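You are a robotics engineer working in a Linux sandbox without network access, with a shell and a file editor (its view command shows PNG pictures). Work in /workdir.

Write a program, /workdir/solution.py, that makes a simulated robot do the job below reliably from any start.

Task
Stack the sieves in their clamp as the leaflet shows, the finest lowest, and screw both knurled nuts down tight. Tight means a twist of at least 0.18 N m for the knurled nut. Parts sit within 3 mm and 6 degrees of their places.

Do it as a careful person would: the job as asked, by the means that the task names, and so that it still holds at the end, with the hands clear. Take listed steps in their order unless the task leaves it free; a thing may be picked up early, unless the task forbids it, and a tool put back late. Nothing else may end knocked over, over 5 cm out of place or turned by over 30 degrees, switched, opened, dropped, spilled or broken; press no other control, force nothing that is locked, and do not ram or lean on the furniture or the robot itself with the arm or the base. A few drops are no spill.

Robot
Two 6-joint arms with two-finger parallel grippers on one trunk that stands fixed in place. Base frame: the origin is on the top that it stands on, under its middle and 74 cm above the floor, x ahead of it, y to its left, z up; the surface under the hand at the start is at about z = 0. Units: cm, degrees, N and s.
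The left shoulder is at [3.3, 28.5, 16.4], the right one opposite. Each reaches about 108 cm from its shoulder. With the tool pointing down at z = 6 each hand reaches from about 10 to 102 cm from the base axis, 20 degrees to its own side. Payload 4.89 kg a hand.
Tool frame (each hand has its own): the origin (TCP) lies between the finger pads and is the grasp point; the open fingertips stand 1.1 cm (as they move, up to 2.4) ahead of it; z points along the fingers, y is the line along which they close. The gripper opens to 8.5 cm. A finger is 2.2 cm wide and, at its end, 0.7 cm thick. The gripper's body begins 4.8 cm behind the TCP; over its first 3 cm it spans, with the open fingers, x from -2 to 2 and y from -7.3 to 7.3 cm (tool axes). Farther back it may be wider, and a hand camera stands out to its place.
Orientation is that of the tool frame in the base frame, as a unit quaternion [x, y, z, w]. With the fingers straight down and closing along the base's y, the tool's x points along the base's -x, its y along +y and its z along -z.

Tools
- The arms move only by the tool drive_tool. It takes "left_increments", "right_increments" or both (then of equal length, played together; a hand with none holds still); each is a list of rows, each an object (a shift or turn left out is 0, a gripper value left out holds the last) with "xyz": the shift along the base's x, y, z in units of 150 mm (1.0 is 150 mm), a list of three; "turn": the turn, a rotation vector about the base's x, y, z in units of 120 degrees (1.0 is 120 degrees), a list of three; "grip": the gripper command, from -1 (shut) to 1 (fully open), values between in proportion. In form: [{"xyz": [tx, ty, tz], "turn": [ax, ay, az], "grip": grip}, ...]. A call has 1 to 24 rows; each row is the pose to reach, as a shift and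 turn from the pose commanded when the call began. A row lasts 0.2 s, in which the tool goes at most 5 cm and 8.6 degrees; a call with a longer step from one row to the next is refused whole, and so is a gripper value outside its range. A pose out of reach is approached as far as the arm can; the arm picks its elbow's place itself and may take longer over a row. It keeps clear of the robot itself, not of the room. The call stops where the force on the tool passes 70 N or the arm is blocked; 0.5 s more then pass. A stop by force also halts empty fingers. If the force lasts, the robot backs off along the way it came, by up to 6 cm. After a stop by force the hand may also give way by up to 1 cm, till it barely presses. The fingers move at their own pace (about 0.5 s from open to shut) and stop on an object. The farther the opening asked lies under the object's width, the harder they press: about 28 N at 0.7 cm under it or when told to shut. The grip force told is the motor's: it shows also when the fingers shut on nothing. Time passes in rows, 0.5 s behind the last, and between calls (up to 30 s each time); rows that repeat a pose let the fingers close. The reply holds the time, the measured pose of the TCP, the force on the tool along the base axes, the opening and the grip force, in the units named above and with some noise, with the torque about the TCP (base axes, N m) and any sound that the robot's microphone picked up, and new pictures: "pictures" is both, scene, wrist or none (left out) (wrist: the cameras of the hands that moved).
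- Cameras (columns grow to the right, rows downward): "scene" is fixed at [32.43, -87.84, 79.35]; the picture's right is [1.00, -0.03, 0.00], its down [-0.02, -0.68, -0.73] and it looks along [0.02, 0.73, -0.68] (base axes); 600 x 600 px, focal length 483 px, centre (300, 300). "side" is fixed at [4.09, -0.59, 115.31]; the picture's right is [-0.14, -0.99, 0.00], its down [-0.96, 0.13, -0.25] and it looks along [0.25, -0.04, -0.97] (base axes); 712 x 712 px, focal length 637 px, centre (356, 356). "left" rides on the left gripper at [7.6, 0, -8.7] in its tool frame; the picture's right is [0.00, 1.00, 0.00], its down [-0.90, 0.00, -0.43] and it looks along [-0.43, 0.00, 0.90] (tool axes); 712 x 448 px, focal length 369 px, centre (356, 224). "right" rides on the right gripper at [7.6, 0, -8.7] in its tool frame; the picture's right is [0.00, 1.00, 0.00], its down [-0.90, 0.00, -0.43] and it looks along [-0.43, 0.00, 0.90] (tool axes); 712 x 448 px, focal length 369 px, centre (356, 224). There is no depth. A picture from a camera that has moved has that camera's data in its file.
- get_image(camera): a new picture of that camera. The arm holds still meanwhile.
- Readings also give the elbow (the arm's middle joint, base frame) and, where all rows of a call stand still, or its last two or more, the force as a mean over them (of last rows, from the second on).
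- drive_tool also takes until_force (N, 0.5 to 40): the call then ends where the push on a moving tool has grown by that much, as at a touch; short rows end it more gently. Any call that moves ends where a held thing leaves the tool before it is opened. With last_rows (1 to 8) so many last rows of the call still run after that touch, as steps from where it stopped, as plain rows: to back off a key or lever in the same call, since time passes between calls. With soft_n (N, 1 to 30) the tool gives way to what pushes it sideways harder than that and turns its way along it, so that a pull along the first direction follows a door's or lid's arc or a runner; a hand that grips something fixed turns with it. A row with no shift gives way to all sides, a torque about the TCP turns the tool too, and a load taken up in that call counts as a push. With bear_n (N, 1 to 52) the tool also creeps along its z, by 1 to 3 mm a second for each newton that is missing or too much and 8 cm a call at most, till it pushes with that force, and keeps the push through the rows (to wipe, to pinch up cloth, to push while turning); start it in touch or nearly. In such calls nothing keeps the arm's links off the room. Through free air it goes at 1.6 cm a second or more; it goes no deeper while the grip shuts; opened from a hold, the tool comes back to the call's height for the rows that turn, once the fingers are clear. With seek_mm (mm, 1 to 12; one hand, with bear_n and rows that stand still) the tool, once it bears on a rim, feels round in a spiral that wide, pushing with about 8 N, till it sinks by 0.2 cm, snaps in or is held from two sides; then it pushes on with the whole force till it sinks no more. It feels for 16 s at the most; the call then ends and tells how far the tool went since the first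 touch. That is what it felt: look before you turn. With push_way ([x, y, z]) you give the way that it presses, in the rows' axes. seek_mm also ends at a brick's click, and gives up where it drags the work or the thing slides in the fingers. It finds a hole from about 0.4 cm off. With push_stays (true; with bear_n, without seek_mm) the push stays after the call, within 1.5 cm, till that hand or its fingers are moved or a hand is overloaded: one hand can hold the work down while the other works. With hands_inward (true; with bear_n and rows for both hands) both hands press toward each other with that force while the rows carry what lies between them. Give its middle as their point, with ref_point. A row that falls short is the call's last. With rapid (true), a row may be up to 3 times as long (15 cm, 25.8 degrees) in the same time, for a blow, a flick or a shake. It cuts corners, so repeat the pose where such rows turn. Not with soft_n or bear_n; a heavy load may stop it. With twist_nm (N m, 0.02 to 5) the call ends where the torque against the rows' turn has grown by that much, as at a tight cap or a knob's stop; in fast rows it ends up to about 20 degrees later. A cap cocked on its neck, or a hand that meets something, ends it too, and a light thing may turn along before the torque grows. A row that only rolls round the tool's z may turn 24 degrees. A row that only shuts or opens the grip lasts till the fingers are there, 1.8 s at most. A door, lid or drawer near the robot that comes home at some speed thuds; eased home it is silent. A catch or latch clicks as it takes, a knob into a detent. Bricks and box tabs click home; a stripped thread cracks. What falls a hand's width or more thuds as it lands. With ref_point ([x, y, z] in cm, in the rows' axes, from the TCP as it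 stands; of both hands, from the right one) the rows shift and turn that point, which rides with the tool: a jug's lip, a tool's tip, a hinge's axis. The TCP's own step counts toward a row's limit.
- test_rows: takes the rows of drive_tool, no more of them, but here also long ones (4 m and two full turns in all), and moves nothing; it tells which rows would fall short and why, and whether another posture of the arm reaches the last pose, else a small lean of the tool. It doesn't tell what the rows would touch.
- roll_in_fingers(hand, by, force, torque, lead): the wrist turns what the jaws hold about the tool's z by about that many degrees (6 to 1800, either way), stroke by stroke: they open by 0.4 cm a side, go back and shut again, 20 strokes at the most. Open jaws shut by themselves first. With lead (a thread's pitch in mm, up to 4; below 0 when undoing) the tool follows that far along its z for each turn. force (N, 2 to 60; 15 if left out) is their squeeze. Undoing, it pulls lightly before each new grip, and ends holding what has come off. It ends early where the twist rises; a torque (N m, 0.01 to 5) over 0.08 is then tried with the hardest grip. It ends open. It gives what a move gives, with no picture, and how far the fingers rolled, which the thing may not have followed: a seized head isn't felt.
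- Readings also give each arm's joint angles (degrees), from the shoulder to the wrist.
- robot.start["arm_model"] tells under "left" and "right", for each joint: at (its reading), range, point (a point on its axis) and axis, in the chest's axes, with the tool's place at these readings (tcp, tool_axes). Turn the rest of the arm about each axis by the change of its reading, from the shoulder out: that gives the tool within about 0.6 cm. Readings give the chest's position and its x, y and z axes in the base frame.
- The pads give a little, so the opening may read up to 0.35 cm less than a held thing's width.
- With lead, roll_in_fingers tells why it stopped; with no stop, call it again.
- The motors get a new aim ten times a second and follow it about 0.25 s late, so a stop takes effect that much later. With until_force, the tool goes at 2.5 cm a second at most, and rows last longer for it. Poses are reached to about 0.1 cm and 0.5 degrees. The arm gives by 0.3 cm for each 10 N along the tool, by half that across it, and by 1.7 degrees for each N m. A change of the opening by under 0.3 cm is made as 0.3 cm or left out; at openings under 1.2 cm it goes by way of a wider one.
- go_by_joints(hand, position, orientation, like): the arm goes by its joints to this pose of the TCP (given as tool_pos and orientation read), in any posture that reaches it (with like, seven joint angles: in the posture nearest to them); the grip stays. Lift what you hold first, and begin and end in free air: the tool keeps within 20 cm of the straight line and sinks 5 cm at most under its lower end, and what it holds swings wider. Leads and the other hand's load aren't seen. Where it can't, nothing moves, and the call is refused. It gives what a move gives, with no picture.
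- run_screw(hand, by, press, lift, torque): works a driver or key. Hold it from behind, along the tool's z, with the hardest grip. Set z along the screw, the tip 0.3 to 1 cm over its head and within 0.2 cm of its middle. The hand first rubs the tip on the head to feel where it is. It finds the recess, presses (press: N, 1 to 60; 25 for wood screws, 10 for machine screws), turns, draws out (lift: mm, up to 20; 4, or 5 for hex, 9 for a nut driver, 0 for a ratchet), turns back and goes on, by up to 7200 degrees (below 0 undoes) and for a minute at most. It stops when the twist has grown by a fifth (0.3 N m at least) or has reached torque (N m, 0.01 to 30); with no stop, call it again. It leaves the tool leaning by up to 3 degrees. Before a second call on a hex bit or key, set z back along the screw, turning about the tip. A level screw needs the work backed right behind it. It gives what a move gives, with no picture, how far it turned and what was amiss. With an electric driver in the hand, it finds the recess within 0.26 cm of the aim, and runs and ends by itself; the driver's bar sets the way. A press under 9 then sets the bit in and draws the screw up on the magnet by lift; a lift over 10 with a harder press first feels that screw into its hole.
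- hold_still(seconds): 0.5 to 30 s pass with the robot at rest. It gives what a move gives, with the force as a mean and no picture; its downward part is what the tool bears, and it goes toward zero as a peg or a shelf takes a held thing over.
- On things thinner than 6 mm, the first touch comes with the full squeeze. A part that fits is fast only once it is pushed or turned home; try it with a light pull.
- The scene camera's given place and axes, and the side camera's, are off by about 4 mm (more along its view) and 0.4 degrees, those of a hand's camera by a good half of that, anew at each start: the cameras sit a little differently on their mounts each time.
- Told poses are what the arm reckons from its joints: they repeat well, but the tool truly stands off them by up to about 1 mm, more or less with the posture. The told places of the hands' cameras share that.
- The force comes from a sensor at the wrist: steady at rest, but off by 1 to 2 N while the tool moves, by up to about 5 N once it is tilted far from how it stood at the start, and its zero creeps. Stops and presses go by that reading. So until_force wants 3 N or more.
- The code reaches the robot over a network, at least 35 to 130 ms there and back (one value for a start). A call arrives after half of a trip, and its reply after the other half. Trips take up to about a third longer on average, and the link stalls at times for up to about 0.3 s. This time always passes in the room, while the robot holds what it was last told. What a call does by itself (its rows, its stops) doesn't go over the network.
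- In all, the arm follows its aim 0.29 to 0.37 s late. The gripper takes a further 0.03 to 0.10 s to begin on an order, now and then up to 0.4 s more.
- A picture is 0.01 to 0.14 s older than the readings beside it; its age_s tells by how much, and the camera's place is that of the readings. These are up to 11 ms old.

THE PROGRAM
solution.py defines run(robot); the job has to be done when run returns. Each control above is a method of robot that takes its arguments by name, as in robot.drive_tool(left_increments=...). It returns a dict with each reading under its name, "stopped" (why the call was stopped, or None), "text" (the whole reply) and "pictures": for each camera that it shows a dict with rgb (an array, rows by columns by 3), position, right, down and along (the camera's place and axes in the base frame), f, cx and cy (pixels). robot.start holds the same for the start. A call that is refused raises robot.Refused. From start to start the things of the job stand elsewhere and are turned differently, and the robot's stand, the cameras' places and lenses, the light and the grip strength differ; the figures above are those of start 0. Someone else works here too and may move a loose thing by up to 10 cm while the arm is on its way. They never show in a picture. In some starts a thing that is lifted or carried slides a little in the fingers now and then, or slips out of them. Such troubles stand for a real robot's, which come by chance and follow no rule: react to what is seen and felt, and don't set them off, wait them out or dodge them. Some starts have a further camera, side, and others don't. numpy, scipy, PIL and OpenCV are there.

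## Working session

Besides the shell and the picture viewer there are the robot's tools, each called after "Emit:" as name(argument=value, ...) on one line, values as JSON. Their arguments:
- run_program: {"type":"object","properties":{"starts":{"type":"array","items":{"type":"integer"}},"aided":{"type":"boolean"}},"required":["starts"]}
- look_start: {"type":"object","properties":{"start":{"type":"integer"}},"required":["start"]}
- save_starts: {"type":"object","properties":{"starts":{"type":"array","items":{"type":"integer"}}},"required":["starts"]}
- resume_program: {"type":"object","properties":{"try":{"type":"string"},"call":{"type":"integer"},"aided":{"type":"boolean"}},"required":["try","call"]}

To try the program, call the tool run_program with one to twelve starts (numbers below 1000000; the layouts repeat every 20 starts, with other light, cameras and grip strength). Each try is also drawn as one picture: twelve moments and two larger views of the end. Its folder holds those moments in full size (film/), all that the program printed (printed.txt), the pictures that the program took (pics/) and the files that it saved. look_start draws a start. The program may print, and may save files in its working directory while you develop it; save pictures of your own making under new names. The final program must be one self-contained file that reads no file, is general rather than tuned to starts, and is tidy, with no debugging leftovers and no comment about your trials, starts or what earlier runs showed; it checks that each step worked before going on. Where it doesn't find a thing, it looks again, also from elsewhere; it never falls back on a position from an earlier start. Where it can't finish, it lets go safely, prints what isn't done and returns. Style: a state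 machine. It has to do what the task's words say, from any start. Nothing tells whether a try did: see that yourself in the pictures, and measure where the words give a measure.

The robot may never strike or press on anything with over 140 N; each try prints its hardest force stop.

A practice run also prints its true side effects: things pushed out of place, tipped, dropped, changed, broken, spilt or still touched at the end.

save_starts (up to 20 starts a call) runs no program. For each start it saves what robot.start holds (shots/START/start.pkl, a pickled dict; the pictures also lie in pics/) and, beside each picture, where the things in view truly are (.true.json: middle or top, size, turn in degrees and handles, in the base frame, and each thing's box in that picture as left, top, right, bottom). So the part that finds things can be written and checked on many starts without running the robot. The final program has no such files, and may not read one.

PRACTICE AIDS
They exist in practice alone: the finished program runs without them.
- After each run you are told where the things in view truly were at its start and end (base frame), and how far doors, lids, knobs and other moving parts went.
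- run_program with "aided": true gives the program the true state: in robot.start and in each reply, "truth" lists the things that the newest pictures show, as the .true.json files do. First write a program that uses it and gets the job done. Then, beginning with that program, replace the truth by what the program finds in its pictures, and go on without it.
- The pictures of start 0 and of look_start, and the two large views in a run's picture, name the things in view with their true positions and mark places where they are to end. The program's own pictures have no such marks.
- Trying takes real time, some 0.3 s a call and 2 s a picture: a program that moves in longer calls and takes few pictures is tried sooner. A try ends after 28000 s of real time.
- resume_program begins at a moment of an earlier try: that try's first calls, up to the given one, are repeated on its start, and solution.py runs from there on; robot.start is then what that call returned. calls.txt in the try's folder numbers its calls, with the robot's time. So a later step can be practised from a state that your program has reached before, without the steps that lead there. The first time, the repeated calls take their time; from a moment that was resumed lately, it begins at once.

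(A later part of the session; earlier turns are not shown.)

```bash
cd /workdir && cat src/c_see.py
```

```text
# ---------------------------------------------------------------- pictures and outlines

ANY, DARK, VIVID = 0, 1, 2  # what lies on the inner side of an edge
FAINT = 1.5  # grey levels a pixel; a weaker edge does not count


@dataclass(frozen=True)
class Camera:
    """A hand camera's place and axes in the tool frame, and the colour that the table has for it."""
    place: np.ndarray
    axes: np.ndarray
    table: np.ndarray


NOMINAL = Camera(np.array([7.58, 0.0, -8.72]), Rotation.from_euler("zy", [90, -25.5], degrees=True).as_matrix(),
                 np.full(3, 150.0))


class View:
    """A hand camera's picture, placed by the tool's pose."""

    def __init__(self, picture, camera, tcp, tool, opening):
        self.rgb = np.asarray(picture["rgb"], np.float32)
        self.f, self.centre = picture["f"], np.array([picture["cx"], picture["cy"]]) - 0.5
        self.camera, self.tcp, self.tool, self.opening = camera, tcp, tool, opening
        self.eye, self.axes = tcp + tool @ camera.place, tool @ camera.axes

    def project(self, points):
        seen = (points - self.eye) @ self.axes
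        return self.centre + self.f * seen[..., :2] / np.maximum(seen[..., 2:], 0.5)

    def on_level(self, pixels, z):
        """Where the rays of these pixels meet a height."""
        rays = np.concatenate([(pixels - self.centre) / self.f, np.ones_like(pixels[..., :1])], -1) @ self.axes.T
        return self.eye + rays * (z - self.eye[2]) / np.minimum(rays[..., 2:], -0.05)

    @cached_property
    def open_to_view(self):
        """1 where the fingers hide nothing."""
        mask = np.zeros(self.rgb.shape[:2], np.float32)
        mask[3:-3, 3:-3] = 1
        y, z = self.opening / 2, tip_lead(self.opening)
        pad = [(1.2, y - 0.05, z + 0.1), (1.2, y + 0.85, z + 0.1), (1.2, y - 0.05, z - 3.9), (1.2, y + 1.7, z - 3.9)]
        links = [(1.5, y, z - 3.3), (1.5, y + 1.8, z - 3.0), (1.6, y + 4.2, z - 4.5), (1.6, y, z - 6), (1.6, y + 4.2, z - 6)]
        for corners, side in itertools.product((pad, links), (1, -1)):
            box = np.array([(sx * x, side * y, z) for x, y, z in corners for sx in (1, -1)])
            hull = cv2.convexHull(self.project(self.tcp + box @ self.tool.T).astype(np.float32))
            cv2.fillConvexPoly(mask, np.round(hull).astype(np.int32), 0)
        return mask

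    def table_colour(self):
        """The commonest bright colour in the part of the table that the robot works on."""
        rows, columns = np.mgrid[4:self.rgb.shape[0]:6, 4:self.rgb.shape[1]:6]
        spots = self.on_level(np.stack([columns, rows], -1).astype(float), 0)
        inside = (self.open_to_view[rows, columns] > 0) & (abs(spots[..., 0] - 28) < 18) & (abs(spots[..., 1]) < 58)
        colours = self.rgb[rows, columns][inside] + 1
        warmth = colours[:, 0] / colours[:, 2]
        return np.median(colours[(warmth >= np.quantile(warmth, 0.4)) & (warmth <= np.quantile(warmth, 0.8))], 0)

    @cached_property
    def balanced(self):
        """The picture in units of the table's colour."""
        image = cv2.GaussianBlur(self.rgb, (0, 0), 0.7) / self.camera.table.astype(np.float32)
        coarse = image[::6, ::6].reshape(-1, 3)
        table = coarse[(np.ptp(coarse, axis=1) < 0.06 * coarse.mean(1)) & (coarse.mean(1) > 0.5)]
        return image / np.float32(np.median(table) if len(table) > 200 else 1)

    @cached_property
    def chroma(self):
        """Two colour coordinates; the table's are zero."""
        r, g, b = cv2.split(self.balanced)
        return np.dstack([r - g, (r + g - 2 * b) / 3**0.5])

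    @cached_property
    def tint(self):
        """The chroma in a form that shade does not change."""
        return self.chroma / (self.balanced.sum(-1, keepdims=True) + 0.15)

    def hiding(self, *bodies):
        """The view's mask with the convex hulls of further sets of points blanked."""
        mask = self.open_to_view.copy()
        for points in bodies:
            hull = cv2.convexHull(np.clip(self.project(points), -9999, 9999).astype(np.float32))
            cv2.fillConvexPoly(mask, np.round(hull).astype(np.int32), 0)
        return mask

    @cached_property
    def slopes(self):
        """Gradients by column and by row of brightness, vividness and the two tints."""
        layers = np.dstack([150 * self.balanced.mean(-1), 160 * norm(self.chroma), 250 * self.tint])
        return [cv2.Sobel(layers, cv2.CV_32F, *order, scale=1 / 8) for order in ((1, 0), (0, 1))]

    def edge_strength(self, pixels, normals, inside):
        """How strong an edge of the given kind is at each pixel, across its outward normal."""
        across = sum(sample(slope, pixels) * normals[..., i, None] for i, slope in enumerate(self.slopes))
        either = norm(across[..., [0, 2, 3]])
        return np.maximum(np.choose(inside, [either, across[..., 0], -across[..., 1]]), 0)


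def sample(image, pixels):
    flat = pixels.reshape(-1, 1, 2).astype(np.float32)
    values = np.concatenate([cv2.remap(image, flat[i:i + 30000], None, cv2.INTER_LINEAR) for i in range(0, len(flat), 30000)])
    return values.reshape(pixels.shape[:-1] + image.shape[2:])


def edges(points, tangents, inside):
    """Edge points as rows of place, direction (anticlockwise round what they bound) and kind."""
    points = np.asarray(points, float).reshape(-1, 3)
    return np.column_stack([points, np.broadcast_to(tangents, points.shape), np.full(len(points), inside)])


def line(a, b, count, inside=ANY):
    return edges(np.linspace(a, b, count), np.subtract(b, a) / norm(np.subtract(b, a)), inside)


def arc(radius, z, eye=None, near=True, inside=ANY, centre=(0, 0), count=48, hollow=False):
    """A level circle; given the eye, only its part that faces the eye, or only the rest."""
    angles = np.arange(count) * 360 / count
    points = at_height(centre, z) + radius * unit(angles)
    keep = np.ones(count, bool) if eye is None else (dot(eye - points, unit(angles)) > 0) == near
    return edges(points, unit(angles + (-90 if hollow else 90)), inside)[keep]


def flanks(radius, low, high, eye, count, inside=ANY, centre=(0, 0)):
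    """The two straight sides of an upright cylinder."""
    towards = (eye - at_height(centre, 0))[:2]
    if norm(towards) < 1.3 * radius:
        return np.zeros((0, 7))
    half = np.degrees(np.arccos(radius / norm(towards)))
    left, right = (at_height(centre, 0) + radius * unit(bearing(towards) + s * half) for s in (1, -1))
    return np.vstack([line(left + low * UP, left + high * UP, count, inside),
                      line(right + high * UP, right + low * UP, count, inside)])


def can(radius, low, high, eye, inside=ANY, centre=(0, 0), count=48):
    """The silhouette of an upright cylinder."""
    return np.vstack([arc(radius, high, eye, False, inside, centre, count), arc(radius, low, eye, True, inside, centre, count)])


def rectangle(half, z, count):
    corners = [np.array([sx * half[0], sy * half[1], z]) for sx, sy in ((1, 1), (-1, 1), (-1, -1), (1, -1))]
    return np.vstack([line(a + 0.06 * (b - a), b + 0.06 * (a - b), max(4, int(count * norm(b - a) / 4 / sum(half))))
                      for a, b in zip(corners, corners[1:] + corners[:1])])


@dataclass
class Fit:
    """Where a body stands, and the share of its outline that was in view and that was found there."""
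    origin: np.ndarray
    axes: np.ndarray
    in_view: float = 0.0
    found: float = 0.0

    @property
    def angle(self):
        return bearing(self.axes[:, 0])


def level_axes(angle):
    return np.stack([unit(angle), unit(angle + 90.0), UP], -1)


def projected(view, outline, origin, axes):
    points = origin[..., None, :] + outline[:, :3] @ np.swapaxes(axes, -1, -2)
    pixels = view.project(points)
    along = view.project(points + 0.02 * outline[:, 3:6] @ np.swapaxes(axes, -1, -2)) - pixels
    along /= norm(along)[..., None] + 1e-9
    return points, pixels, np.stack([-along[..., 1], along[..., 0]], -1)


def best_shift(view, shape, origin, axes, shifts, turns=(0.0,), mask=None):
    """The shift and level turn at which an outline lies best on the picture's edges."""
    outline = shape((view.eye - origin) @ axes)
    mask = view.open_to_view if mask is None else mask
    best = (-1.0, origin, axes)
    for turn in turns:
        turned = level_axes(turn) @ axes
        _, pixels, normals = projected(view, outline, origin + shifts, turned)
        strength = view.edge_strength(pixels, normals, outline[:, 6].astype(int))
        shown = sample(mask, pixels)
        score = (shown * strength / (strength + 6)).sum(1) / (shown.sum(1) + 0.25 * len(outline))
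        if score.max() > best[0]:
            best = (score.max(), origin + shifts[score.argmax()], turned)
    return best[1:]


def refine(view, shape, origin, axes, spread, reaches=(4, 3, 2, 1.5), mask=None):
    """Fit an outline to the picture's edges; spread holds how far each shift and turn (body axes) is in doubt."""
    mask = view.open_to_view if mask is None else mask
    scale = np.array(spread, float) * [1, 1, 1, *[np.pi / 180] * 3]
    moved = np.zeros(6)
    for reach in reaches:
        outline = shape((view.eye - origin) @ axes)
        points, pixels, normals = projected(view, outline, origin, axes)
        steps = np.arange(-reach - 1, reach + 1.01, 0.25)
        profile = view.edge_strength(pixels[:, None] + steps[:, None] * normals[:, None], normals[:, None],
                                     outline[:, 6:].astype(int))
        profile = cv2.GaussianBlur(profile.astype(np.float32), (9, 1), 1.8, borderType=cv2.BORDER_REPLICATE)
        peaks = (profile[:, 1:-1] >= profile[:, :-2]) & (profile[:, 1:-1] > profile[:, 2:])
        rated = peaks * np.sqrt(profile[:, 1:-1]) * np.exp(-0.5 * (steps[1:-1] / reach) ** 2)
        offset, strength = steps[1:-1][rated.argmax(1)], (peaks * profile[:, 1:-1])[np.arange(len(rated)), rated.argmax(1)]
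        shown = sample(mask, pixels) > 0.99
        motions = [np.broadcast_to(a, points.shape) for a in axes.T] + [np.cross(a, points - origin) for a in axes.T]
        jacobian = np.stack([dot(view.project(points + 1e-3 * m) - pixels, normals) * 1e3 for m in motions], 1) * scale
        step = np.zeros(6)
        for _ in range(5):
            weight = shown * strength / (strength + 4) / (1 + ((offset - jacobian @ step) / (0.35 * reach)) ** 2) ** 2
            step = np.linalg.solve(jacobian.T * weight @ jacobian + np.eye(6), jacobian.T @ (weight * offset) - moved)
        moved += step
        origin = origin + axes @ (step * scale)[:3]
        axes = axes @ Rotation.from_rotvec((step * scale)[3:]).as_matrix()
    on_edge = (abs(offset - jacobian @ step) < 0.6 + 0.02 * view.f / norm(view.eye - origin)) & (strength > FAINT)
    return Fit(origin, axes, shown.mean(), (shown & on_edge).sum() / max(shown.sum(), 1))


FINGER_EDGES = (  # of the open finger on the picture's left, in the tool frame
    ((-1.07, -4.27, -2.4), (-1.07, -4.27, 0.2), 14, DARK), ((-0.57, -4.245, 1.0), (0.63, -4.245, 1.0), 10, DARK),
    ((1.13, -4.36, 0.7), (1.13, -4.84, 0.71), 8, DARK), ((0.73, -5.61, -1.19), (0.73, -5.62, -2.19), 10, DARK),
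    ((1.38, -5.53, -3.67), (1.38, -5.98, -3.83), 8, DARK), ((1.13, -4.42, -2.5), (1.13, -4.42, 0.4), 12, ANY),
    ((1.13, -4.9, -2.67), (1.13, -4.55, -2.69), 6, ANY))


def fingers_outline(eye):
    """Both open fingers, measured from the camera's nominal place."""
    place, flip = NOMINAL.place, np.array([1, -1, 1])
    return np.vstack([line(a - place, b - place, count, inside) for a, b, count, inside in FINGER_EDGES]
                     + [line(b * flip - place, a * flip - place, count, inside) for a, b, count, inside in FINGER_EDGES])


def fitted_camera(picture, table):
    """The camera's mount as the open fingers in its picture show it, and how well they matched."""
    view = View(picture, NOMINAL, np.zeros(3), np.eye(3), OPEN)
    frame = np.pad(np.ones(np.array(view.rgb.shape[:2]) - 6, np.float32), 3)
    shifts = grid(0.8, 0.1)[:, None] + np.arange(-0.6, 0.7, 0.2)[:, None] * UP
    origin, axes = best_shift(view, fingers_outline, NOMINAL.place, np.eye(3), shifts.reshape(-1, 3), mask=frame)
    fit = refine(view, fingers_outline, origin, axes, (0.5, 0.5, 0.5, 0.25, 0.25, 0.25), (5, 3, 2, 1.5), frame)
    return Camera(NOMINAL.place + (NOMINAL.place - fit.origin) @ fit.axes, fit.axes.T @ NOMINAL.axes, table), fit.found


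def grid(reach, step):
    """Level shifts up to a reach."""
    line_up = np.arange(-round(reach / step), round(reach / step) + 1) * step
    shifts = np.array([(x, y, 0.0) for x in line_up for y in line_up])
    return shifts[norm(shifts) <= reach + step / 2]


def sieve_outline(eye):
    return np.vstack([can(CUP.radius, SPIGOT, CUP.height, eye, VIVID, count=72),
                      arc(BORE, CUP.height, 9 * eye, True, VIVID, count=72, hollow=True)])


def pan_outline(eye):
    return np.vstack([arc(CUP.radius, CUP.height, count=72), arc(BORE + 0.04, CUP.height, count=72),
                      arc(CUP.radius, SPIGOT, eye)])


def lid_outline(eye):
    return np.vstack([can(CUP.radius, SPIGOT, LID_TOP, eye), can(KNOB, LID_TOP, SHAPES["lid"].height, eye, DARK)])


def washer_outline(eye):
    shape = SHAPES["washer"]
    return np.vstack([can(shape.radius, 0.1, shape.height, eye, DARK), arc(HOLE, shape.height, eye * 99, count=16)])


def nut_outline(eye):
    shape = SHAPES["nut"]
    return np.vstack([can(shape.radius, COLLAR, shape.height, eye, VIVID), arc(HOLE - 0.03, shape.height, count=16)])


def bar_outline(eye):
    shape = SHAPES["bar"]
    return np.vstack([rectangle((BAR_HALF, shape.radius), shape.height, 90)]
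                     + [arc(HOLE, shape.height, centre=(x, 0), count=20) for x in (SPAN, -SPAN)])


OUTLINES = {**{name: sieve_outline for name in SIEVES}, "pan": pan_outline, "lid": lid_outline,
            "washer": washer_outline, "nut": nut_outline, "bar": bar_outline}


def ring_outline(eye):
    return np.vstack([can(RING, BASE_TOP, RING_TOP, eye, DARK),
                      arc(BORE, RING_TOP, eye, True, DARK, hollow=True), arc(BORE, BASE_TOP, eye, False, DARK, hollow=True)])


def stud_outline(eye, x=0.0, low=SHOULDER):
    return np.vstack([arc(STUD, STUD_TOP - 0.1, eye, False, centre=(x, 0), count=24),
                      flanks(STUD, low + 0.3, STUD_TOP - 0.2, eye, 10, centre=(x, 0))])


def clamp_outline(eye, stack_top=0.0, barred=False):
    """The clamp without what the stack and the bar hide of it."""
    parts = [ring_outline(eye), rectangle(BASE_HALF, BASE_TOP, 90)]
    for x in (SPAN, -SPAN):
        parts += [flanks(POST, BASE_TOP + 1, SHOULDER - 0.3, eye, 14, centre=(x, 0))] + [stud_outline(eye, x)] * (not barred)
    outline, bar = np.vstack(parts), SHAPES["bar"]
    screens = FAR_AWAY + [prism((0, 0), stack_top, CUP.radius, bottom=RING_TOP)] * (stack_top > RING_TOP)
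    screens += [prism((0, 0), SHOULDER + bar.height, half=(BAR_HALF, bar.radius), bottom=SHOULDER)] * barred
    sight = np.linspace(outline[:, :3], eye, 60, axis=1)[:, 1:]
    outline = outline[prism_gap(np.pad(sight, ((0, 0), (0, 0), (0, 1))), screens) > 0.05]
    return np.vstack([outline] + [rectangle((BAR_HALF, bar.radius), SHOULDER + bar.height, 70)] * barred)
```

```bash
cd /workdir && cat src/d_find.py src/e_arm.py
```

```text
# ---------------------------------------------------------------- finding things

HUES = {"red": 27, "orange": 52, "nut": 74, "yellow": 82, "green": 173, "teal": -136, "blue": -104, "purple": -73}
GREY_HUE = -105  # of bare metal, against the table's colour
BENCH = (np.array([-4.0, -72.0]), np.array([59.0, 60.0]))  # where loose parts can lie
LABEL_HALF, LABEL_SPAN = 28, (1.15, 2.0)  # degrees round the wall, heights on it
LEAFLET_HALF, LEAFLET_DEPTH = 21.0, 19.3
CELL = 0.2


def layer(view, name):
    """How much each pixel is of a colour, is bare metal, or is bright."""
    if name == "light":
        return np.log(view.balanced.mean(-1) + 0.05)
    hue = HUES.get(name, GREY_HUE)
    along, aside = (view.tint @ unit(np.float32(angle))[:2] for angle in (hue, hue + 90))
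    if name == "grey":
        return np.clip((along - 0.015) / 0.025, 0, 1) * (norm(view.tint) < 0.12)
    least = 0.11 if name in ("blue", "purple", "teal") else 0.06
    return np.clip((along - least) / 0.05, 0, 1) * np.clip(3 - abs(aside) / (0.085 * abs(along) + 0.003), 0, 1)


class Plan:
    """A view laid flat on a patch of the table, for averaging its layers over rings round each place."""

    def __init__(self, view, low, high):
        self.view = view
        x, y = np.meshgrid(*(np.arange(a - 4.4, b + 4.4, CELL) for a, b in zip(low, high)), indexing="ij")
        self.places = np.dstack([x, y, 0 * x])
        self.inside = (x >= low[0]) & (x <= high[0]) & (y >= low[1]) & (y <= high[1])
        self.level, self.layer = cache(self.level), cache(lambda name: layer(view, name).astype(np.float32))

    def level(self, z):
        pixels = self.view.project(self.places + z * UP).astype(np.float32)
        return pixels, cv2.remap(self.view.open_to_view, pixels, None, cv2.INTER_NEAREST)

    def mean(self, name, z, inner, outer):
        pixels, shown = self.level(z)
        steps = np.arange(-round(outer / CELL), round(outer / CELL) + 1) * CELL
        radius = np.hypot(steps, steps[:, None])
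        ring = ((radius >= inner) & (radius <= outer)).astype(np.float32)
        values = cv2.remap(self.layer(name), pixels, None, cv2.INTER_LINEAR) * shown
        total, share = (cv2.filter2D(image, -1, ring / ring.sum()) for image in (values, shown))
        return np.where(share > 0.5, total / np.maximum(share, 0.5), np.nan)

    def likeness(self, kind):
        """From 0 to 1, how much each place looks like this kind of thing."""
        mean = self.mean
        if kind in SIEVES:
            tests = [mean(kind, 2.6, 2.45, 2.75), 1.5 * (1 - mean(kind, 2.6, 3.4, 4.2))]
        elif kind == "nut":
            tests = [mean(kind, 1.6, 0.6, 1.3), 1.6 - 2 * mean(kind, 1.6, 2.0, 2.7)]
        elif kind == "washer":
            tests = [(mean("light", 1.0, 1.7, 2.2) - mean("light", 1.0, 0.5, 1.0)) / 0.8, 1.5 * (1 - mean("grey", 1.0, 1.7, 2.5))]
        elif kind == "lid":
            tests = [(mean("light", 1.0, 1.8, 2.6) - mean("light", 2.6, 0, 0.9)) / 0.6, mean("grey", 1.0, 1.5, 2.6),
                     1.5 * (1 - mean("grey", 1.0, 3.5, 4.3))]
        elif kind == "pan":
            tests = [mean("grey", 2.6, 0, 2.0), mean("grey", 2.6, 2.2, 2.7), 1.5 * (1 - mean("grey", 2.6, 3.4, 4.2)),
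                     2 + (mean("light", 2.6, 0, 0.9) - mean("light", 2.6, 1.8, 2.7)) / 0.35]
        elif kind == "hole":
            tests = [(mean("light", 1.4, 0.7, 1.1) - mean("light", 1.4, 0, 0.3)) / 0.9, mean("grey", 1.4, 0.7, 1.1)]
        else:
            ring = mean("light", 2.6, 2.55, 3.0)
            tests = [(mean("light", 1.6, 0.5, 1.8) - ring) / 0.8, (mean("light", 1.6, 3.7, 4.4) - ring) / 0.8,
                     1.5 * mean("grey", 1.6, 3.7, 4.4)]
        return np.clip(np.nan_to_num(np.minimum.reduce(tests)), 0, 1) * self.inside + 0.01 * np.nan_to_num(tests[0])

    def seeds(self, kind, count):
        """The likeliest places, well apart."""
        score, seeds = self.likeness(kind), []
        while len(seeds) < count and score.max() > 0.42:
            row, column = np.unravel_index(score.argmax(), score.shape)
            seeds.append((self.places[row, column], min(score.max(), 1.0)))
            cv2.circle(score, (int(column), int(row)), int((4.5 if kind in STACK else 2.3) / CELL), 0, -1)
        return seeds


def fit_on_table(view, shape, origin, angle, reach, turns=(0.0,)):
    origin, axes = best_shift(view, shape, origin, level_axes(angle), grid(reach, 0.15 if reach < 1.3 else 0.25), turns)
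    return refine(view, shape, origin, axes, (0.5, 0.5, 0, 0, 0, 3 * (len(turns) > 1)), (3, 2, 1.5))


def sightings(view, plan, kind):
    """Things of this kind standing on the table in a view, as pairs of fit and merit."""
    if kind == "bar":
        holes = plan.seeds("hole", 14)
        tries = [(fit_on_table(view, bar_outline, (a + b) / 2, bearing(b - a), 0.3, (-1, 0, 1)), min(p, q))
                 for (a, p), (b, q) in itertools.combinations(holes, 2) if abs(norm(a - b) - 2 * SPAN) < 0.6]
    elif kind == "clamp":
        rings = [(fit_on_table(view, ring_outline, seed, 0.0, 0.6), like) for seed, like in plan.seeds("ring", 2)]
        tries = [(fit_on_table(view, clamp_outline, ring.origin, 0.0, 0.1, np.arange(0, 180, 1.5)), like)
                 for ring, like in rings if ring.found > 0.5]
    else:
        tries = [(fit_on_table(view, OUTLINES[kind], seed, 0.0, 1.8 if kind in STACK else 0.9), like)
                 for seed, like in plan.seeds(kind, 2 if kind in SIEVES else 4)]
    return [(fit, like * fit.found * fit.in_view) for fit, like in tries if fit.found > 0.42 and fit.in_view > 0.5]


def label_bearing(view, origin, axes):
    """Which way a sieve's label faces, about its own axis, or None where the view does not show it."""
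    angles = np.arange(0.0, 360)
    wall = CUP.radius * unit(angles)[:, None] + np.linspace(*LABEL_SPAN, 7)[:, None] * UP
    pixels = view.project(origin + wall @ axes.T)
    sight = (view.eye - origin) @ axes - wall[:, 0]
    shown = (dot(sight, unit(angles)) > 0.14 * norm(sight)) & (sample(view.open_to_view, pixels).min(1) > 0.99)
    white = np.log(np.sort(sample(view.balanced, pixels).min(-1), 1)[:, 3:].mean(1) + 0.1)

    def mean(first, last):
        turns = [np.roll(np.where(shown, white, np.nan), -i) for i in range(first, last + 1)]
        return np.mean(turns, 0)

    rise = np.nan_to_num(np.minimum(mean(1, 2) - mean(-2, -1), 1.3 * (mean(1, 12) - mean(-8, -1))))
    fall = np.nan_to_num(np.minimum(mean(-2, -1) - mean(1, 2), 1.3 * (mean(-12, -1) - mean(1, 8))))
    sharp = np.nan_to_num(abs(mean(1, 1) - mean(-1, -1)))
    ends = np.roll(rise * (1 + sharp), LABEL_HALF) + np.roll(fall * (1 + sharp), -LABEL_HALF)
    return angles[ends.argmax()] if ends.max() > 0.24 else None


def leaflet_prisms(views):
    """The leaflet, a sloping sheet behind the parts, as a flight of steps."""
    x, y = np.meshgrid(np.arange(34, 74, 0.5), np.arange(-70, 60, 0.5), indexing="ij")
    places, votes, shown = np.dstack([x, y, np.full_like(x, 0.5)]), 0, 0
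    for view in views:
        pixels = view.project(places)
        mask = sample(view.open_to_view, pixels)
        votes = votes + mask * np.clip(norm(sample(cv2.blur(view.tint, (3, 3)), pixels)) / 0.008 - 2.4, -1, 1)
        shown = shown + mask
    paper = (votes / (shown + 0.3)).astype(np.float32)
    near = np.dstack(np.meshgrid(np.arange(-16, 16.1, 0.5), np.arange(-28, 28.1, 0.5), [0], indexing="ij"))
    best = (-np.inf, None, None)
    for angle in np.arange(-24.0, 25, 1.5):
        deep, wide = dot(near, unit(angle)), abs(dot(near, unit(angle + 90)))
        pattern = np.where((deep > 0) & (wide < LEAFLET_HALF), 1, -1) * (abs(deep) < 4) * (wide < LEAFLET_HALF + 4)
        score = cv2.filter2D(paper, -1, pattern.astype(np.float32), borderType=cv2.BORDER_CONSTANT)
        if score.max() > best[0]:
            best = (score.max(), places[np.unravel_index(score.argmax(), score.shape)], angle)
    _, foot, angle = best
    steps = (0, 1.2, 2.4, 4, 6, 9, 12, 15.3)
    return [prism(foot + unit(angle) * (a + LEAFLET_DEPTH) / 2, 0.8 + 1.73 * b, 0, ((LEAFLET_DEPTH - a) / 2, LEAFLET_HALF + 0.7), angle)
            for a, b in zip(steps, steps[1:])]


# ---------------------------------------------------------------- moving one arm

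MOST_CALLS = 900
ROWS = 22
TRAVEL_MARGIN = 1.5
TRAVEL_HEIGHTS = (14.0, 30.0, 36.0)
HUBS = ((42.0, -26.0), (38.0, -45.0), (44.0, -8.0))  # of the right arm


class Link:
    """The robot and its latest readings."""

    def __init__(self, robot):
        self.robot, self.readings, self.calls = robot, robot.start, 0

    def call(self, name, **arguments):
        self.calls += 1
        if self.calls == MOST_CALLS:
            raise Stuck("the job takes too many moves")
        try:
            reply = getattr(self.robot, name)(**arguments)
        except self.robot.Refused as why:
            raise Setback(f"{name} was refused: {why}") from None
        if "time_s" in reply:
            self.readings = reply
        return reply


class Arm:
    def __init__(self, link, side):
        self.link, self.side = link, side
        self.other = None
        self.load = None
        self.camera = NOMINAL

    def reading(self, name):
        return self.link.readings[f"{self.side}_{name}"]

    def frame(self):
        return np.array(self.reading("tool_pos")), Rotation.from_quat(self.reading("orientation")).as_matrix()

    def pose(self):
        point, axes = self.frame()
        heading = bearing(axes[:, 1]) - 90
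        return pose(point, heading, np.degrees(np.arctan2(dot(axes[:, 2], unit(heading)), -axes[2, 2])))

    def tool(self):
        """The hand and its load as balls."""
        balls = hand_balls(np.clip(self.reading("grip_width"), 0, OPEN))
        return balls if self.load is None else np.vstack([balls, self.load.balls()])

    def body(self, at=None):
        """The whole arm as balls in the base frame."""
        at = (self.pose() if at is None else at)[None]
        _, inner, outer = arm_chain(self.side, at)
        tool = self.tool()
        balls = np.concatenate([inner, outer, carried(tool[tool[:, 3] > 0.8], at)], 1)[0]
        return balls[np.isfinite(balls).all(1)]

    def rows(self, poses, opening=None):
        point, axes = self.frame()
        grip = {} if opening is None else {"grip": grip_value(opening)}
        turns = Rotation.from_matrix(tool_axes(poses) @ axes.T).as_rotvec(degrees=True)
        return {f"{self.side}_increments": [{"xyz": ((p[:3] - point) / 15).tolist(), "turn": (turn / 120).tolist(), **grip}
                                            for p, turn in zip(poses, turns)]}

    def reaches(self, way, opening=None):
        """Whether the robot itself expects to get through these waypoints."""
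        poses = sampled(unwound([self.pose(), *way]), 30, 60)
        return "fall short" not in self.link.call("test_rows", **self.rows(poses, opening))["text"]

    def play(self, poses, opening=None, pictures="none", **options):
        """Drive through the poses, a row each, until a call is stopped."""
        chunks = np.array_split(poses, -(-len(poses) // ROWS))
        for chunk in chunks:
            reply = self.link.call("drive_tool", **self.rows(chunk, opening), **options,
                                   pictures=pictures if chunk is chunks[-1] else "none")
            if reply["stopped"]:
                break
        return reply

    def follow(self, way, opening=None, look=False, stride=4.5):
        """Go through free air along the waypoints; with look, return the view from the last one."""
        way = unwound([self.pose(), *way])
        poses = [p for a, b in zip(way, way[1:]) for p in (*sampled([a, b], stride), b)]
        reply = self.play(np.array(poses + poses[-1:] * look), opening, "wrist" if look else "none")
        if reply["stopped"]:
            raise Setback(f"the {self.side} arm was stopped: {reply['stopped']}")
        miss = near_heading(self.pose(), way[-1]) - way[-1]
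        if norm(miss[:3]) > 0.5 or norm(miss[3:]) > 2.5:
            raise Setback(f"the {self.side} hand fell short of its pose")
        return self.view(reply) if look else None

    def feel(self, way, stride, force=4.0, look=False):
        """Creep along the waypoints till the hand touches something: whether it did, and the view."""
        poses = sampled(unwound([self.pose(), *way]), stride, 3.0)
        reply = self.play(np.vstack([poses] + [poses[-1]] * 2 * look), pictures="wrist" if look else "none", until_force=force)
        return bool(reply["stopped"]), self.view(reply) if look and not reply["stopped"] else None

    def grip(self, opening, look=False):
        rows = [{"grip": grip_value(opening)}] * 2
        reply = self.link.call("drive_tool", **{f"{self.side}_increments": rows}, pictures="wrist" if look else "none")
        return self.view(reply) if look else None

    def seek(self, force, reach_mm):
        """Bear down and feel round for a hole."""
        self.link.call("drive_tool", **{f"{self.side}_increments": [{"xyz": [0, 0, 0]}] * 2},
                       bear_n=force, seek_mm=reach_mm, pictures="none")

    def holds(self):
        return self.load is not None and abs(self.reading("grip_width") - SHAPES[self.load.part.kind].width + 0.08) < 0.4

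    def view(self, reply):
        return View(reply["pictures"][self.side], self.camera, *self.frame(), self.reading("grip_width"))

    def route(self, goal, prisms, tool):
        """The shortest free way to a pose out of a few plain ones, or None."""
        start, other = self.pose(), self.other.body()
        ways = []
        for turn in (0, -360, 360):
            end = near_heading(goal, start) + [0, 0, 0, turn, 0]
            if abs(end[3] - start[3]) > 350:
                continue
            ways.append([start, end])
            for height in (max(start[2], end[2]), *TRAVEL_HEIGHTS):
                up, over = (raised(p, max(height - p[2], 0)) for p in (start, end))
                ways.append([up, over, end])
                for (x, y), share in itertools.product(HUBS, (0.5, 0, 1)):
                    hub = pose((x, y * MIRROR[self.side], max(up[2], over[2])), start[3] + share * (end[3] - start[3]))
                    ways.append([up, hub, over, end])
        for way in sorted(ways, key=lambda way: len(sampled([start] + way))):
            poses = sampled(way)
            near_end = np.minimum(*(norm(poses[:, :2] - p[:2]) for p in (start, goal))) < 3
            rising = clearance(self.side, sampled([start, way[0]]), tool, FAR_AWAY, other, 0) > -2
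            if rising.all() and (clearance(self.side, poses, tool, prisms, other, np.where(near_end, 0.1, TRAVEL_MARGIN)) > -0.1).all():
                legs = [(a, b) for a, b in zip([start] + way, way) if norm(b - a) > 1e-6]
                return [p for a, b in legs for p in [(a + b) / 2] * int(abs(b[3] - a[3]) > 170) + [b]] or [way[-1]]
        return None


def grip_value(opening):
    return float(np.clip(2 * opening / OPEN - 1, -1, 1))


def near_heading(p, other):
    """The same pose, its heading within half a turn of the other's."""
    return pose(p[:3], other[3] + wrap(p[3] - other[3]), p[4])


def unwound(way):
    """The waypoints, each reached from the one before by the shorter turn."""
    return list(itertools.accumulate(way, lambda before, p: near_heading(p, before)))
```

```bash
cd /workdir && cat src/f_scene.py src/g_plan.py
```

```text
# ---------------------------------------------------------------- what is known of the table

SEATS = {**{kind: FLOOR + PITCH * i for i, kind in enumerate(STACK)},  # heights of the undersides
         "bar": SHOULDER, "washer": SHOULDER + 1.4, "nut": SHOULDER + 2.4}
NUT_START = 23.6  # where a nut meets the thread
CLOSE = 32.0  # from nearer than this a label can be read


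@dataclass(eq=False)
class Part:
    kind: str
    origin: np.ndarray  # the middle of its underside
    angle: float = None  # the bearing of a sieve's label or of the bar's length
    merit: float = 0.0
    blank: list = field(default_factory=list)  # the sides from which a sieve showed no label
    set_aside: int = 0

    def prism(self):
        shape = SHAPES[self.kind]
        if self.kind == "bar":
            return prism(self.origin, shape.height, half=(BAR_HALF, shape.radius), angle=self.angle)
        return prism(self.origin, shape.height, shape.radius)

    def likely_angle(self):
        """The known angle; for a label not yet seen, the unseen side that is most towards the robot."""
        if self.angle is not None:
            return self.angle
        sides = 180 + np.array([0.0, 40, -40, 80, -80, 120, -120, 180])
        return next((a for a in sides if all(abs(wrap(a - seen)) > 60 for seen in self.blank)), sides[0])

    def covers(self, point):
        return prism_gap(np.array([[*at_height(point, 0.3), 0]]), [self.prism()]) < 0.6


@dataclass
class Hold:
    """How a part sits in the fingers: its origin and axes in the tool frame, its angle from its own x."""
    part: Part
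    offset: np.ndarray
    axes: np.ndarray
    angle: float = None
    found: float = 0.0

    @property
    def tilt(self):
        return np.degrees(np.arctan2(self.axes[2, 0], -self.axes[2, 2]))

    def hand_pose(self, origin, heading):
        """The pose that has the part standing level at this place."""
        hand = pose(origin, heading, self.tilt)
        hand[:3] -= tool_axes(hand) @ self.offset
        return hand

    def balls(self):
        shape = SHAPES[self.part.kind]
        if self.part.kind == "bar":
            spots = np.linspace(-7.3, 7.3, 9)[:, None] * unit(0.0)
        else:
            spots = max(shape.radius - 1.3, 0) * unit(np.arange(0.0, 360, 45))
        size = min(shape.radius, 1.35)
        return np.column_stack([self.offset + (spots + size * UP) @ self.axes.T, np.full(len(spots), size)])

    def corners(self, view):
        """Points round the part, in the base frame."""
        shape = SHAPES[self.part.kind]
        plan = (shape.radius + 0.15) * unit(np.arange(0.0, 360, 20))
        plan[:, 0] += np.sign(plan[:, 0]) * (BAR_HALF - 0.5) * (self.part.kind == "bar")
        return view.tcp + (self.offset + np.vstack([plan, plan + shape.height * UP]) @ self.axes.T) @ view.tool.T


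def things_in(view, kinds, low, high):
    """The parts of these kinds that a view shows on a patch of the table."""
    plan, robot = Plan(view, low, high), arm_foot("left") + arm_foot("right") + CAMERA_STAND[:1]
    parts = [Part(kind, fit.origin, fit.angle if kind in ("bar", "clamp") else None, merit)
             for kind in kinds for fit, merit in sightings(view, plan, kind)
             if prism_gap(np.array([[*fit.origin, 0]]), robot) > 0.8]
    return sorted(parts, key=lambda part: -part.merit)


def without_rivals(parts):
    """Of parts that claim the same place, the likeliest."""
    kept = []
    for part in sorted(parts, key=lambda part: -part.merit):
        if not any(other.covers(part.origin) or part.covers(other.origin) for other in kept):
            kept.append(part)
    return kept


class Scene:
    def __init__(self):
        self.clamp = None
        self.leaflet = [prism((66, 0), 27, half=(14, 45))]
        self.loose = []
        self.placed = []  # pairs of kind and place along the clamp
        self.mirages = []  # where a close look did not bear out a far one

    def to_do(self):
        return STEPS[len(self.placed):]

    def missing(self):
        """The kinds of which fewer are known than are needed."""
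        known = [part.kind for part in self.loose]
        return [kind for kind in dict.fromkeys(self.to_do()) if known.count(kind) < self.to_do().count(kind)]

    def free_places(self, kind):
        places = (SPAN, -SPAN) if kind in ("washer", "nut") else (0.0,)
        return [x for x in places if (kind, x) not in self.placed]

    def seat(self, kind, x, z=None):
        return self.clamp.origin + self.clamp.axes @ [x, 0, SEATS[kind] if z is None else z]

    def front(self):
        """The bearing of the clamp's long side that faces the robot."""
        return 180 + wrap(self.clamp.angle - 90, 180)

    def stack_top(self):
        stacked = [kind for kind, _ in self.placed if kind in STACK]
        return SEATS[stacked[-1]] + SHAPES[stacked[-1]].height if stacked else 0.0

    def barred(self):
        return len(self.placed) > len(STACK)

    # obstacles

    def fixtures(self, arm):
        return CAMERA_STAND + arm_foot(arm.other.side) + self.leaflet

    def posts(self):
        return [prism(self.seat("bar", x), top, radius) for x in (SPAN, -SPAN)
                for top, radius in ((SHOULDER, POST), (STUD_TOP, STUD))]

    def on_table(self, without=None):
        centre, angle = self.clamp.origin, self.clamp.angle
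        prisms = [prism(centre, BASE_TOP, half=BASE_HALF, angle=angle), prism(centre, max(self.stack_top(), RING_TOP), RING)]
        prisms += [prism(centre, STUD_TOP + 0.7, 1.5, (SPAN, 0), angle, SHOULDER)] * self.barred()
        return prisms + self.posts() + [part.prism() for part in self.loose if part is not without]

    def for_travel(self, arm):
        """Loose parts may have been moved, so all the table counts as taken up to their height."""
        prisms = self.fixtures(arm) + [prism((30, -5), CUP.height, half=(40, 70))]
        if self.clamp is not None:
            prisms += [prism(self.clamp.origin, STUD_TOP + 0.7, 1.5 if self.barred() else POST, (SPAN, 0), self.clamp.angle),
                       prism(self.clamp.origin, self.stack_top(), CUP.radius)]
        return prisms

    # learning from views

    def believable(self, part):
        on_leaflet = prism_gap(np.array([[*part.origin, 0]]), self.leaflet[:1]) < 0
        in_stack = self.placed and norm((part.origin - self.clamp.origin)[:2]) < RING
        mirage = part.merit < 0.65 and any(norm(part.origin - spot) < 1.5 for spot in self.mirages)
        return not (on_leaflet or in_stack or mirage)

    def take_stock(self, sighted):
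        """Rebuild the list of loose parts from what several far views showed."""
        merged = []
        for part in sorted(filter(self.believable, sighted), key=lambda part: -part.merit):
            same = next((p for p in merged if p.kind == part.kind and norm(p.origin - part.origin) < 1.5), None)
            if same is None:
                merged.append(Part(part.kind, part.origin, part.angle, part.merit))
            else:
                same.merit += part.merit / 2
        clamp = max((p for p in merged if p.kind == "clamp"), key=lambda p: p.merit, default=None)
        if clamp is not None:
            self.clamp = Fit(clamp.origin, level_axes(wrap(clamp.angle + 90, 180) - 90))
        self.loose = []
        for part in without_rivals([p for p in merged if p.kind != "clamp"]):
            if part.kind in self.missing():
                self.loose.append(part)

    def update(self, view, centre, reach):
        """Correct the loose parts round a place from a view; returns those that it shows."""
        low, high = np.maximum(centre[:2] - reach, BENCH[0]), np.minimum(centre[:2] + reach, BENCH[1])
        news = without_rivals(filter(self.believable, things_in(view, dict.fromkeys(self.to_do()), low, high)))
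        pairs = [(norm(new.origin - old.origin), new, old) for new in news for old in self.loose if new.kind == old.kind]
        seen = []
        for gap, new, old in sorted(pairs, key=lambda pair: pair[0]):
            if old not in seen and new in news and (gap < 1.5 or (new.merit > 0.45 and gap < 16)):
                if gap > 1.0:
                    old.angle, old.blank = None, []
                old.origin, old.angle = new.origin, new.angle if new.kind == "bar" else old.angle
                seen.append(old)
                news.remove(new)
        for new in news:
            if new.merit > 0.5 and new.kind in self.missing():
                self.loose.append(new)
                seen.append(new)
        for part in seen:
            if part.kind in SIEVES and norm(view.eye - part.origin) < CLOSE:
                label = label_bearing(view, part.origin, np.eye(3))
                part.angle = part.angle if label is None else label
                part.blank += [bearing(view.eye - part.origin)] * (label is None)
        return seen

    def refit_clamp(self, view, load=None):
        """Measure the clamp afresh; returns how far it stood from where it was thought to be."""
        def outline(eye):
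            return clamp_outline(eye, self.stack_top(), self.barred())

        mask = view.hiding(load.corners(view)) if load else None
        level = level_axes(self.clamp.angle)
        before = self.seat("bar", 0)
        for reach, step, turns in ((0.6, 0.15, (-1.5, 0, 1.5)), (11.0, 0.3, np.arange(-21.0, 22, 3))):
            origin, axes = best_shift(view, outline, at_height(before, 0), level, grid(reach, step), turns, mask)
            fit = refine(view, outline, origin, axes, (0.5, 0.5, 0, 0.2, 0.2, 3), (5, 3, 2, 1.5), mask)
            if fit.found > 0.55 and fit.in_view > 0.15:
                self.clamp = fit
                return norm(self.seat("bar", 0) - before)
        raise Setback("the clamp does not show where it should")

    def stud(self, view, x, load):
        """The tip of a stud, measured on the stud itself."""
        low = SEATS["nut"] if ("washer", x) in self.placed else SEATS["washer"]
        guess = at_height(self.seat("bar", x, STUD_TOP), 0)
        fit = refine(view, lambda eye: stud_outline(eye, 0, low), guess, np.eye(3), (0.08, 0.08, 0, 0, 0, 0),
                     (3, 2, 1.5), view.hiding(load.corners(view)))
        return fit.origin if fit.found > 0.6 and fit.in_view > 0.5 else guess


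# ---------------------------------------------------------------- choosing a move

HOVER = 5.0  # over the grasp
ENTRY = 26.6  # a part's underside as it passes over the studs
GRASP_MARGIN = 0.35
TILTS = (0, 15, -15, 25, -25, 35, -35, 45, -45)
COMPASS = np.arange(0.0, 360, 5)


def parked(arm):
    return pose((46, -55 * MIRROR[arm.side], 37), 0)


@dataclass
class Move:
    """One arm takes a part, to a place in the clamp or, without one, to a better spot on the table."""
    arm: Arm
    part: Part
    pick: np.ndarray
    place: float = None
    heading: float = None
    cost: float = 0.0


def pick_poses(part, headings, tilt):
    shape, lean = SHAPES[part.kind], np.sin(np.radians(tilt))
    tips = part.origin + 0.9 * lean * unit(headings) + (shape.pinch + 0.85 * abs(lean)) * UP
    poses = np.column_stack([tips, headings, np.full(len(headings), float(tilt))])
    poses[:, :3] -= tip_lead(shape.width) * tool_axes(poses)[..., 2]
    return poses


def hold_from(part, pick):
    tool, angle = tool_axes(pick), part.angle
    return Hold(part, (part.origin - pick[:3]) @ tool, tool.T @ level_axes(pick[3]), None if angle is None else angle - pick[3])


class Planner:
    def __init__(self, scene, arms):
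        self.scene, self.arms = scene, arms
        self.ruled_out = []  # pairs of arm and pose that proved out of its reach

    def room(self, arm, poses, tool, prisms, margin=GRASP_MARGIN):
        room = clearance(arm.side, poses, tool, prisms, arm.other.body(parked(arm.other)), margin)
        for p in (p for who, p in self.ruled_out if who is arm):
            room[(norm(poses[:, :3] - p[:3]) < 1.5) & (abs(wrap(poses[:, 3] - p[3])) < 18) & (abs(poses[:, 4] - p[4]) < 5)] = -1
        return room

    def table_cost(self, arm, part, poses):
        """The cost of going down to each pose on the table and up again; infinite where there is no room."""
        scene, hand = self.scene, hand_balls(SHAPES[part.kind].opening)
        prisms = scene.fixtures(arm) + scene.on_table(part)
        room = np.minimum(self.room(arm, poses, hand, prisms), self.room(arm, raised(poses, 2.5), hand, prisms))
        above = self.room(arm, raised(poses, HOVER), hand, scene.for_travel(arm), 0.3)
        return np.where(np.minimum(room, above) > 0, 1.5 - np.minimum(room, 1.5), np.inf) + self.roll_cost(arm, poses)

    def clamp_cost(self, arm, hold, x, headings):
        """The cost of setting a held part in its place with each heading."""
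        scene, kind = self.scene, hold.part.kind
        poses = np.array([hold.hand_pose(scene.seat(kind, x), heading) for heading in headings])
        prisms = scene.fixtures(arm) + (scene.posts() if kind in STACK else [])
        room = np.minimum.reduce([self.room(arm, raised(poses, dz), hand_balls(SHAPES[kind].opening), prisms)
                                  for dz in np.linspace(0, ENTRY - SEATS[kind], 3)])
        cost = np.where(room > 0, 2 * (1.3 - np.minimum(room, 1.3)), np.inf)
        return cost + self.roll_cost(arm, poses) * (8 if kind == "nut" else 1)

    @staticmethod
    def roll_cost(arm, poses):
        return np.nan_to_num(arm_chain(arm.side, poses)[0][:, 5] / 180) ** 2

    def pick_cost(self, arm, part, poses):
        here = arm.pose()
        cost = self.table_cost(arm, part, poses) + norm(poses[:, :2] - parked(arm)[:2]) / 40
        cost += abs(wrap(poses[:, 3] - here[3])) / (60 if norm(here[:2] - part.origin[:2]) < 4 else 400)
        if part.kind in SIEVES:
            askew = abs(wrap(poses[:, 3] + 180 - part.likely_angle()))
            cost += np.clip(askew - 50, 0, 30) / (4 if part.angle is None else 40)
        return cost

    def place_headings(self, kind):
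        return self.scene.clamp.angle + (np.array([0.0, 180]) if kind == "bar" else COMPASS)

    def direct(self, arm, part, x):
        """The best way for an arm to take a part straight to a place in the clamp."""
        headings = self.place_headings(part.kind)
        if part.kind in SIEVES:
            grips = headings + part.likely_angle() - self.scene.front()
        else:
            grips = headings - headings[0] + (part.angle or 0.0)
        picks = pick_poses(part, grips, 0)
        cost = self.pick_cost(arm, part, picks)[:, None] + self.clamp_cost(arm, hold_from(part, picks[0]), x, headings)
        if part.kind in SIEVES:
            cost[~np.eye(len(cost), dtype=bool)] = np.inf
        i, j = np.unravel_index(cost.argmin(), cost.shape)
        return Move(arm, part, picks[i], x, headings[j], cost[i, j] + norm(self.scene.seat("bar", x)[:2] - parked(arm)[:2]) / 40)

    def awkward(self, arm, part, tilt):
        """The best way for an arm to pick a part up at all."""
        picks = pick_poses(part, part.angle + np.array([0.0, 180]) if part.kind == "bar" else COMPASS, tilt)
        cost = self.table_cost(arm, part, picks) + abs(tilt) / 25 + norm(picks[:, :2] - parked(arm)[:2]) / 40
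        here = arm.pose()
        if norm(here[:2] - part.origin[:2]) < 4:
            cost += (abs(wrap(picks[:, 3] - here[3])) + abs(tilt - here[4])) / 40
        return Move(arm, part, picks[cost.argmin()], cost=cost.min())

    def next_move(self):
        kind = self.scene.to_do()[0]
        pairs = list(itertools.product(self.arms, [part for part in self.scene.loose if part.kind == kind]))
        moves = [self.direct(arm, part, x) for arm, part in pairs for x in self.scene.free_places(kind)]
        if not any(np.isfinite(move.cost) for move in moves):
            moves = [self.awkward(arm, part, tilt) for arm, part in pairs for tilt in TILTS]
        best = min(moves, key=lambda move: move.cost)
        if not np.isfinite(best.cost):
            raise Setback(f"the {kind} lies out of reach")
        return best

    def spot(self, arm):
        """A pose that sets the held part down in the open, turned as it is wanted in the clamp."""
        scene, hold = self.scene, arm.load
        part = hold.part
        spots = np.array([(x, y, 0.0) for x in np.arange(26, 49, 2) for y in np.arange(-48, 49, 2)])
        size = BAR_HALF if part.kind == "bar" else SHAPES[part.kind].radius
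        balls = np.pad(spots + UP / 2, ((0, 0), (0, 1)), constant_values=size)[:, None]
        free = np.minimum(prism_gap(balls, scene.on_table(part) + scene.leaflet), prism_gap(balls, scene.posts()) + size - 9)
        home = (38, -22 * MIRROR[arm.side] * (part.set_aside % 2 == 0))
        order = np.argsort(norm(spots[:, :2] - home) / 8 - np.minimum(free, 3.5))
        headings = arm.pose()[3] + COMPASS
        wanted = scene.clamp.angle if part.kind == "bar" else scene.front()
        for origin in spots[order][free[order] > 0.8][:12]:
            poses = np.array([hold.hand_pose(origin, heading) for heading in headings])
            cost = self.table_cost(arm, part, poses)
            if hold.angle is None:
                cost += abs(wrap(headings - headings[0])) / 60
            else:
                cost += abs(wrap(headings + hold.angle - wanted, 180 if part.kind == "bar" else 360)) / 60
            if np.isfinite(cost.min()):
                return poses[cost.argmin()]
        raise Setback("no free spot is left on the table")
```

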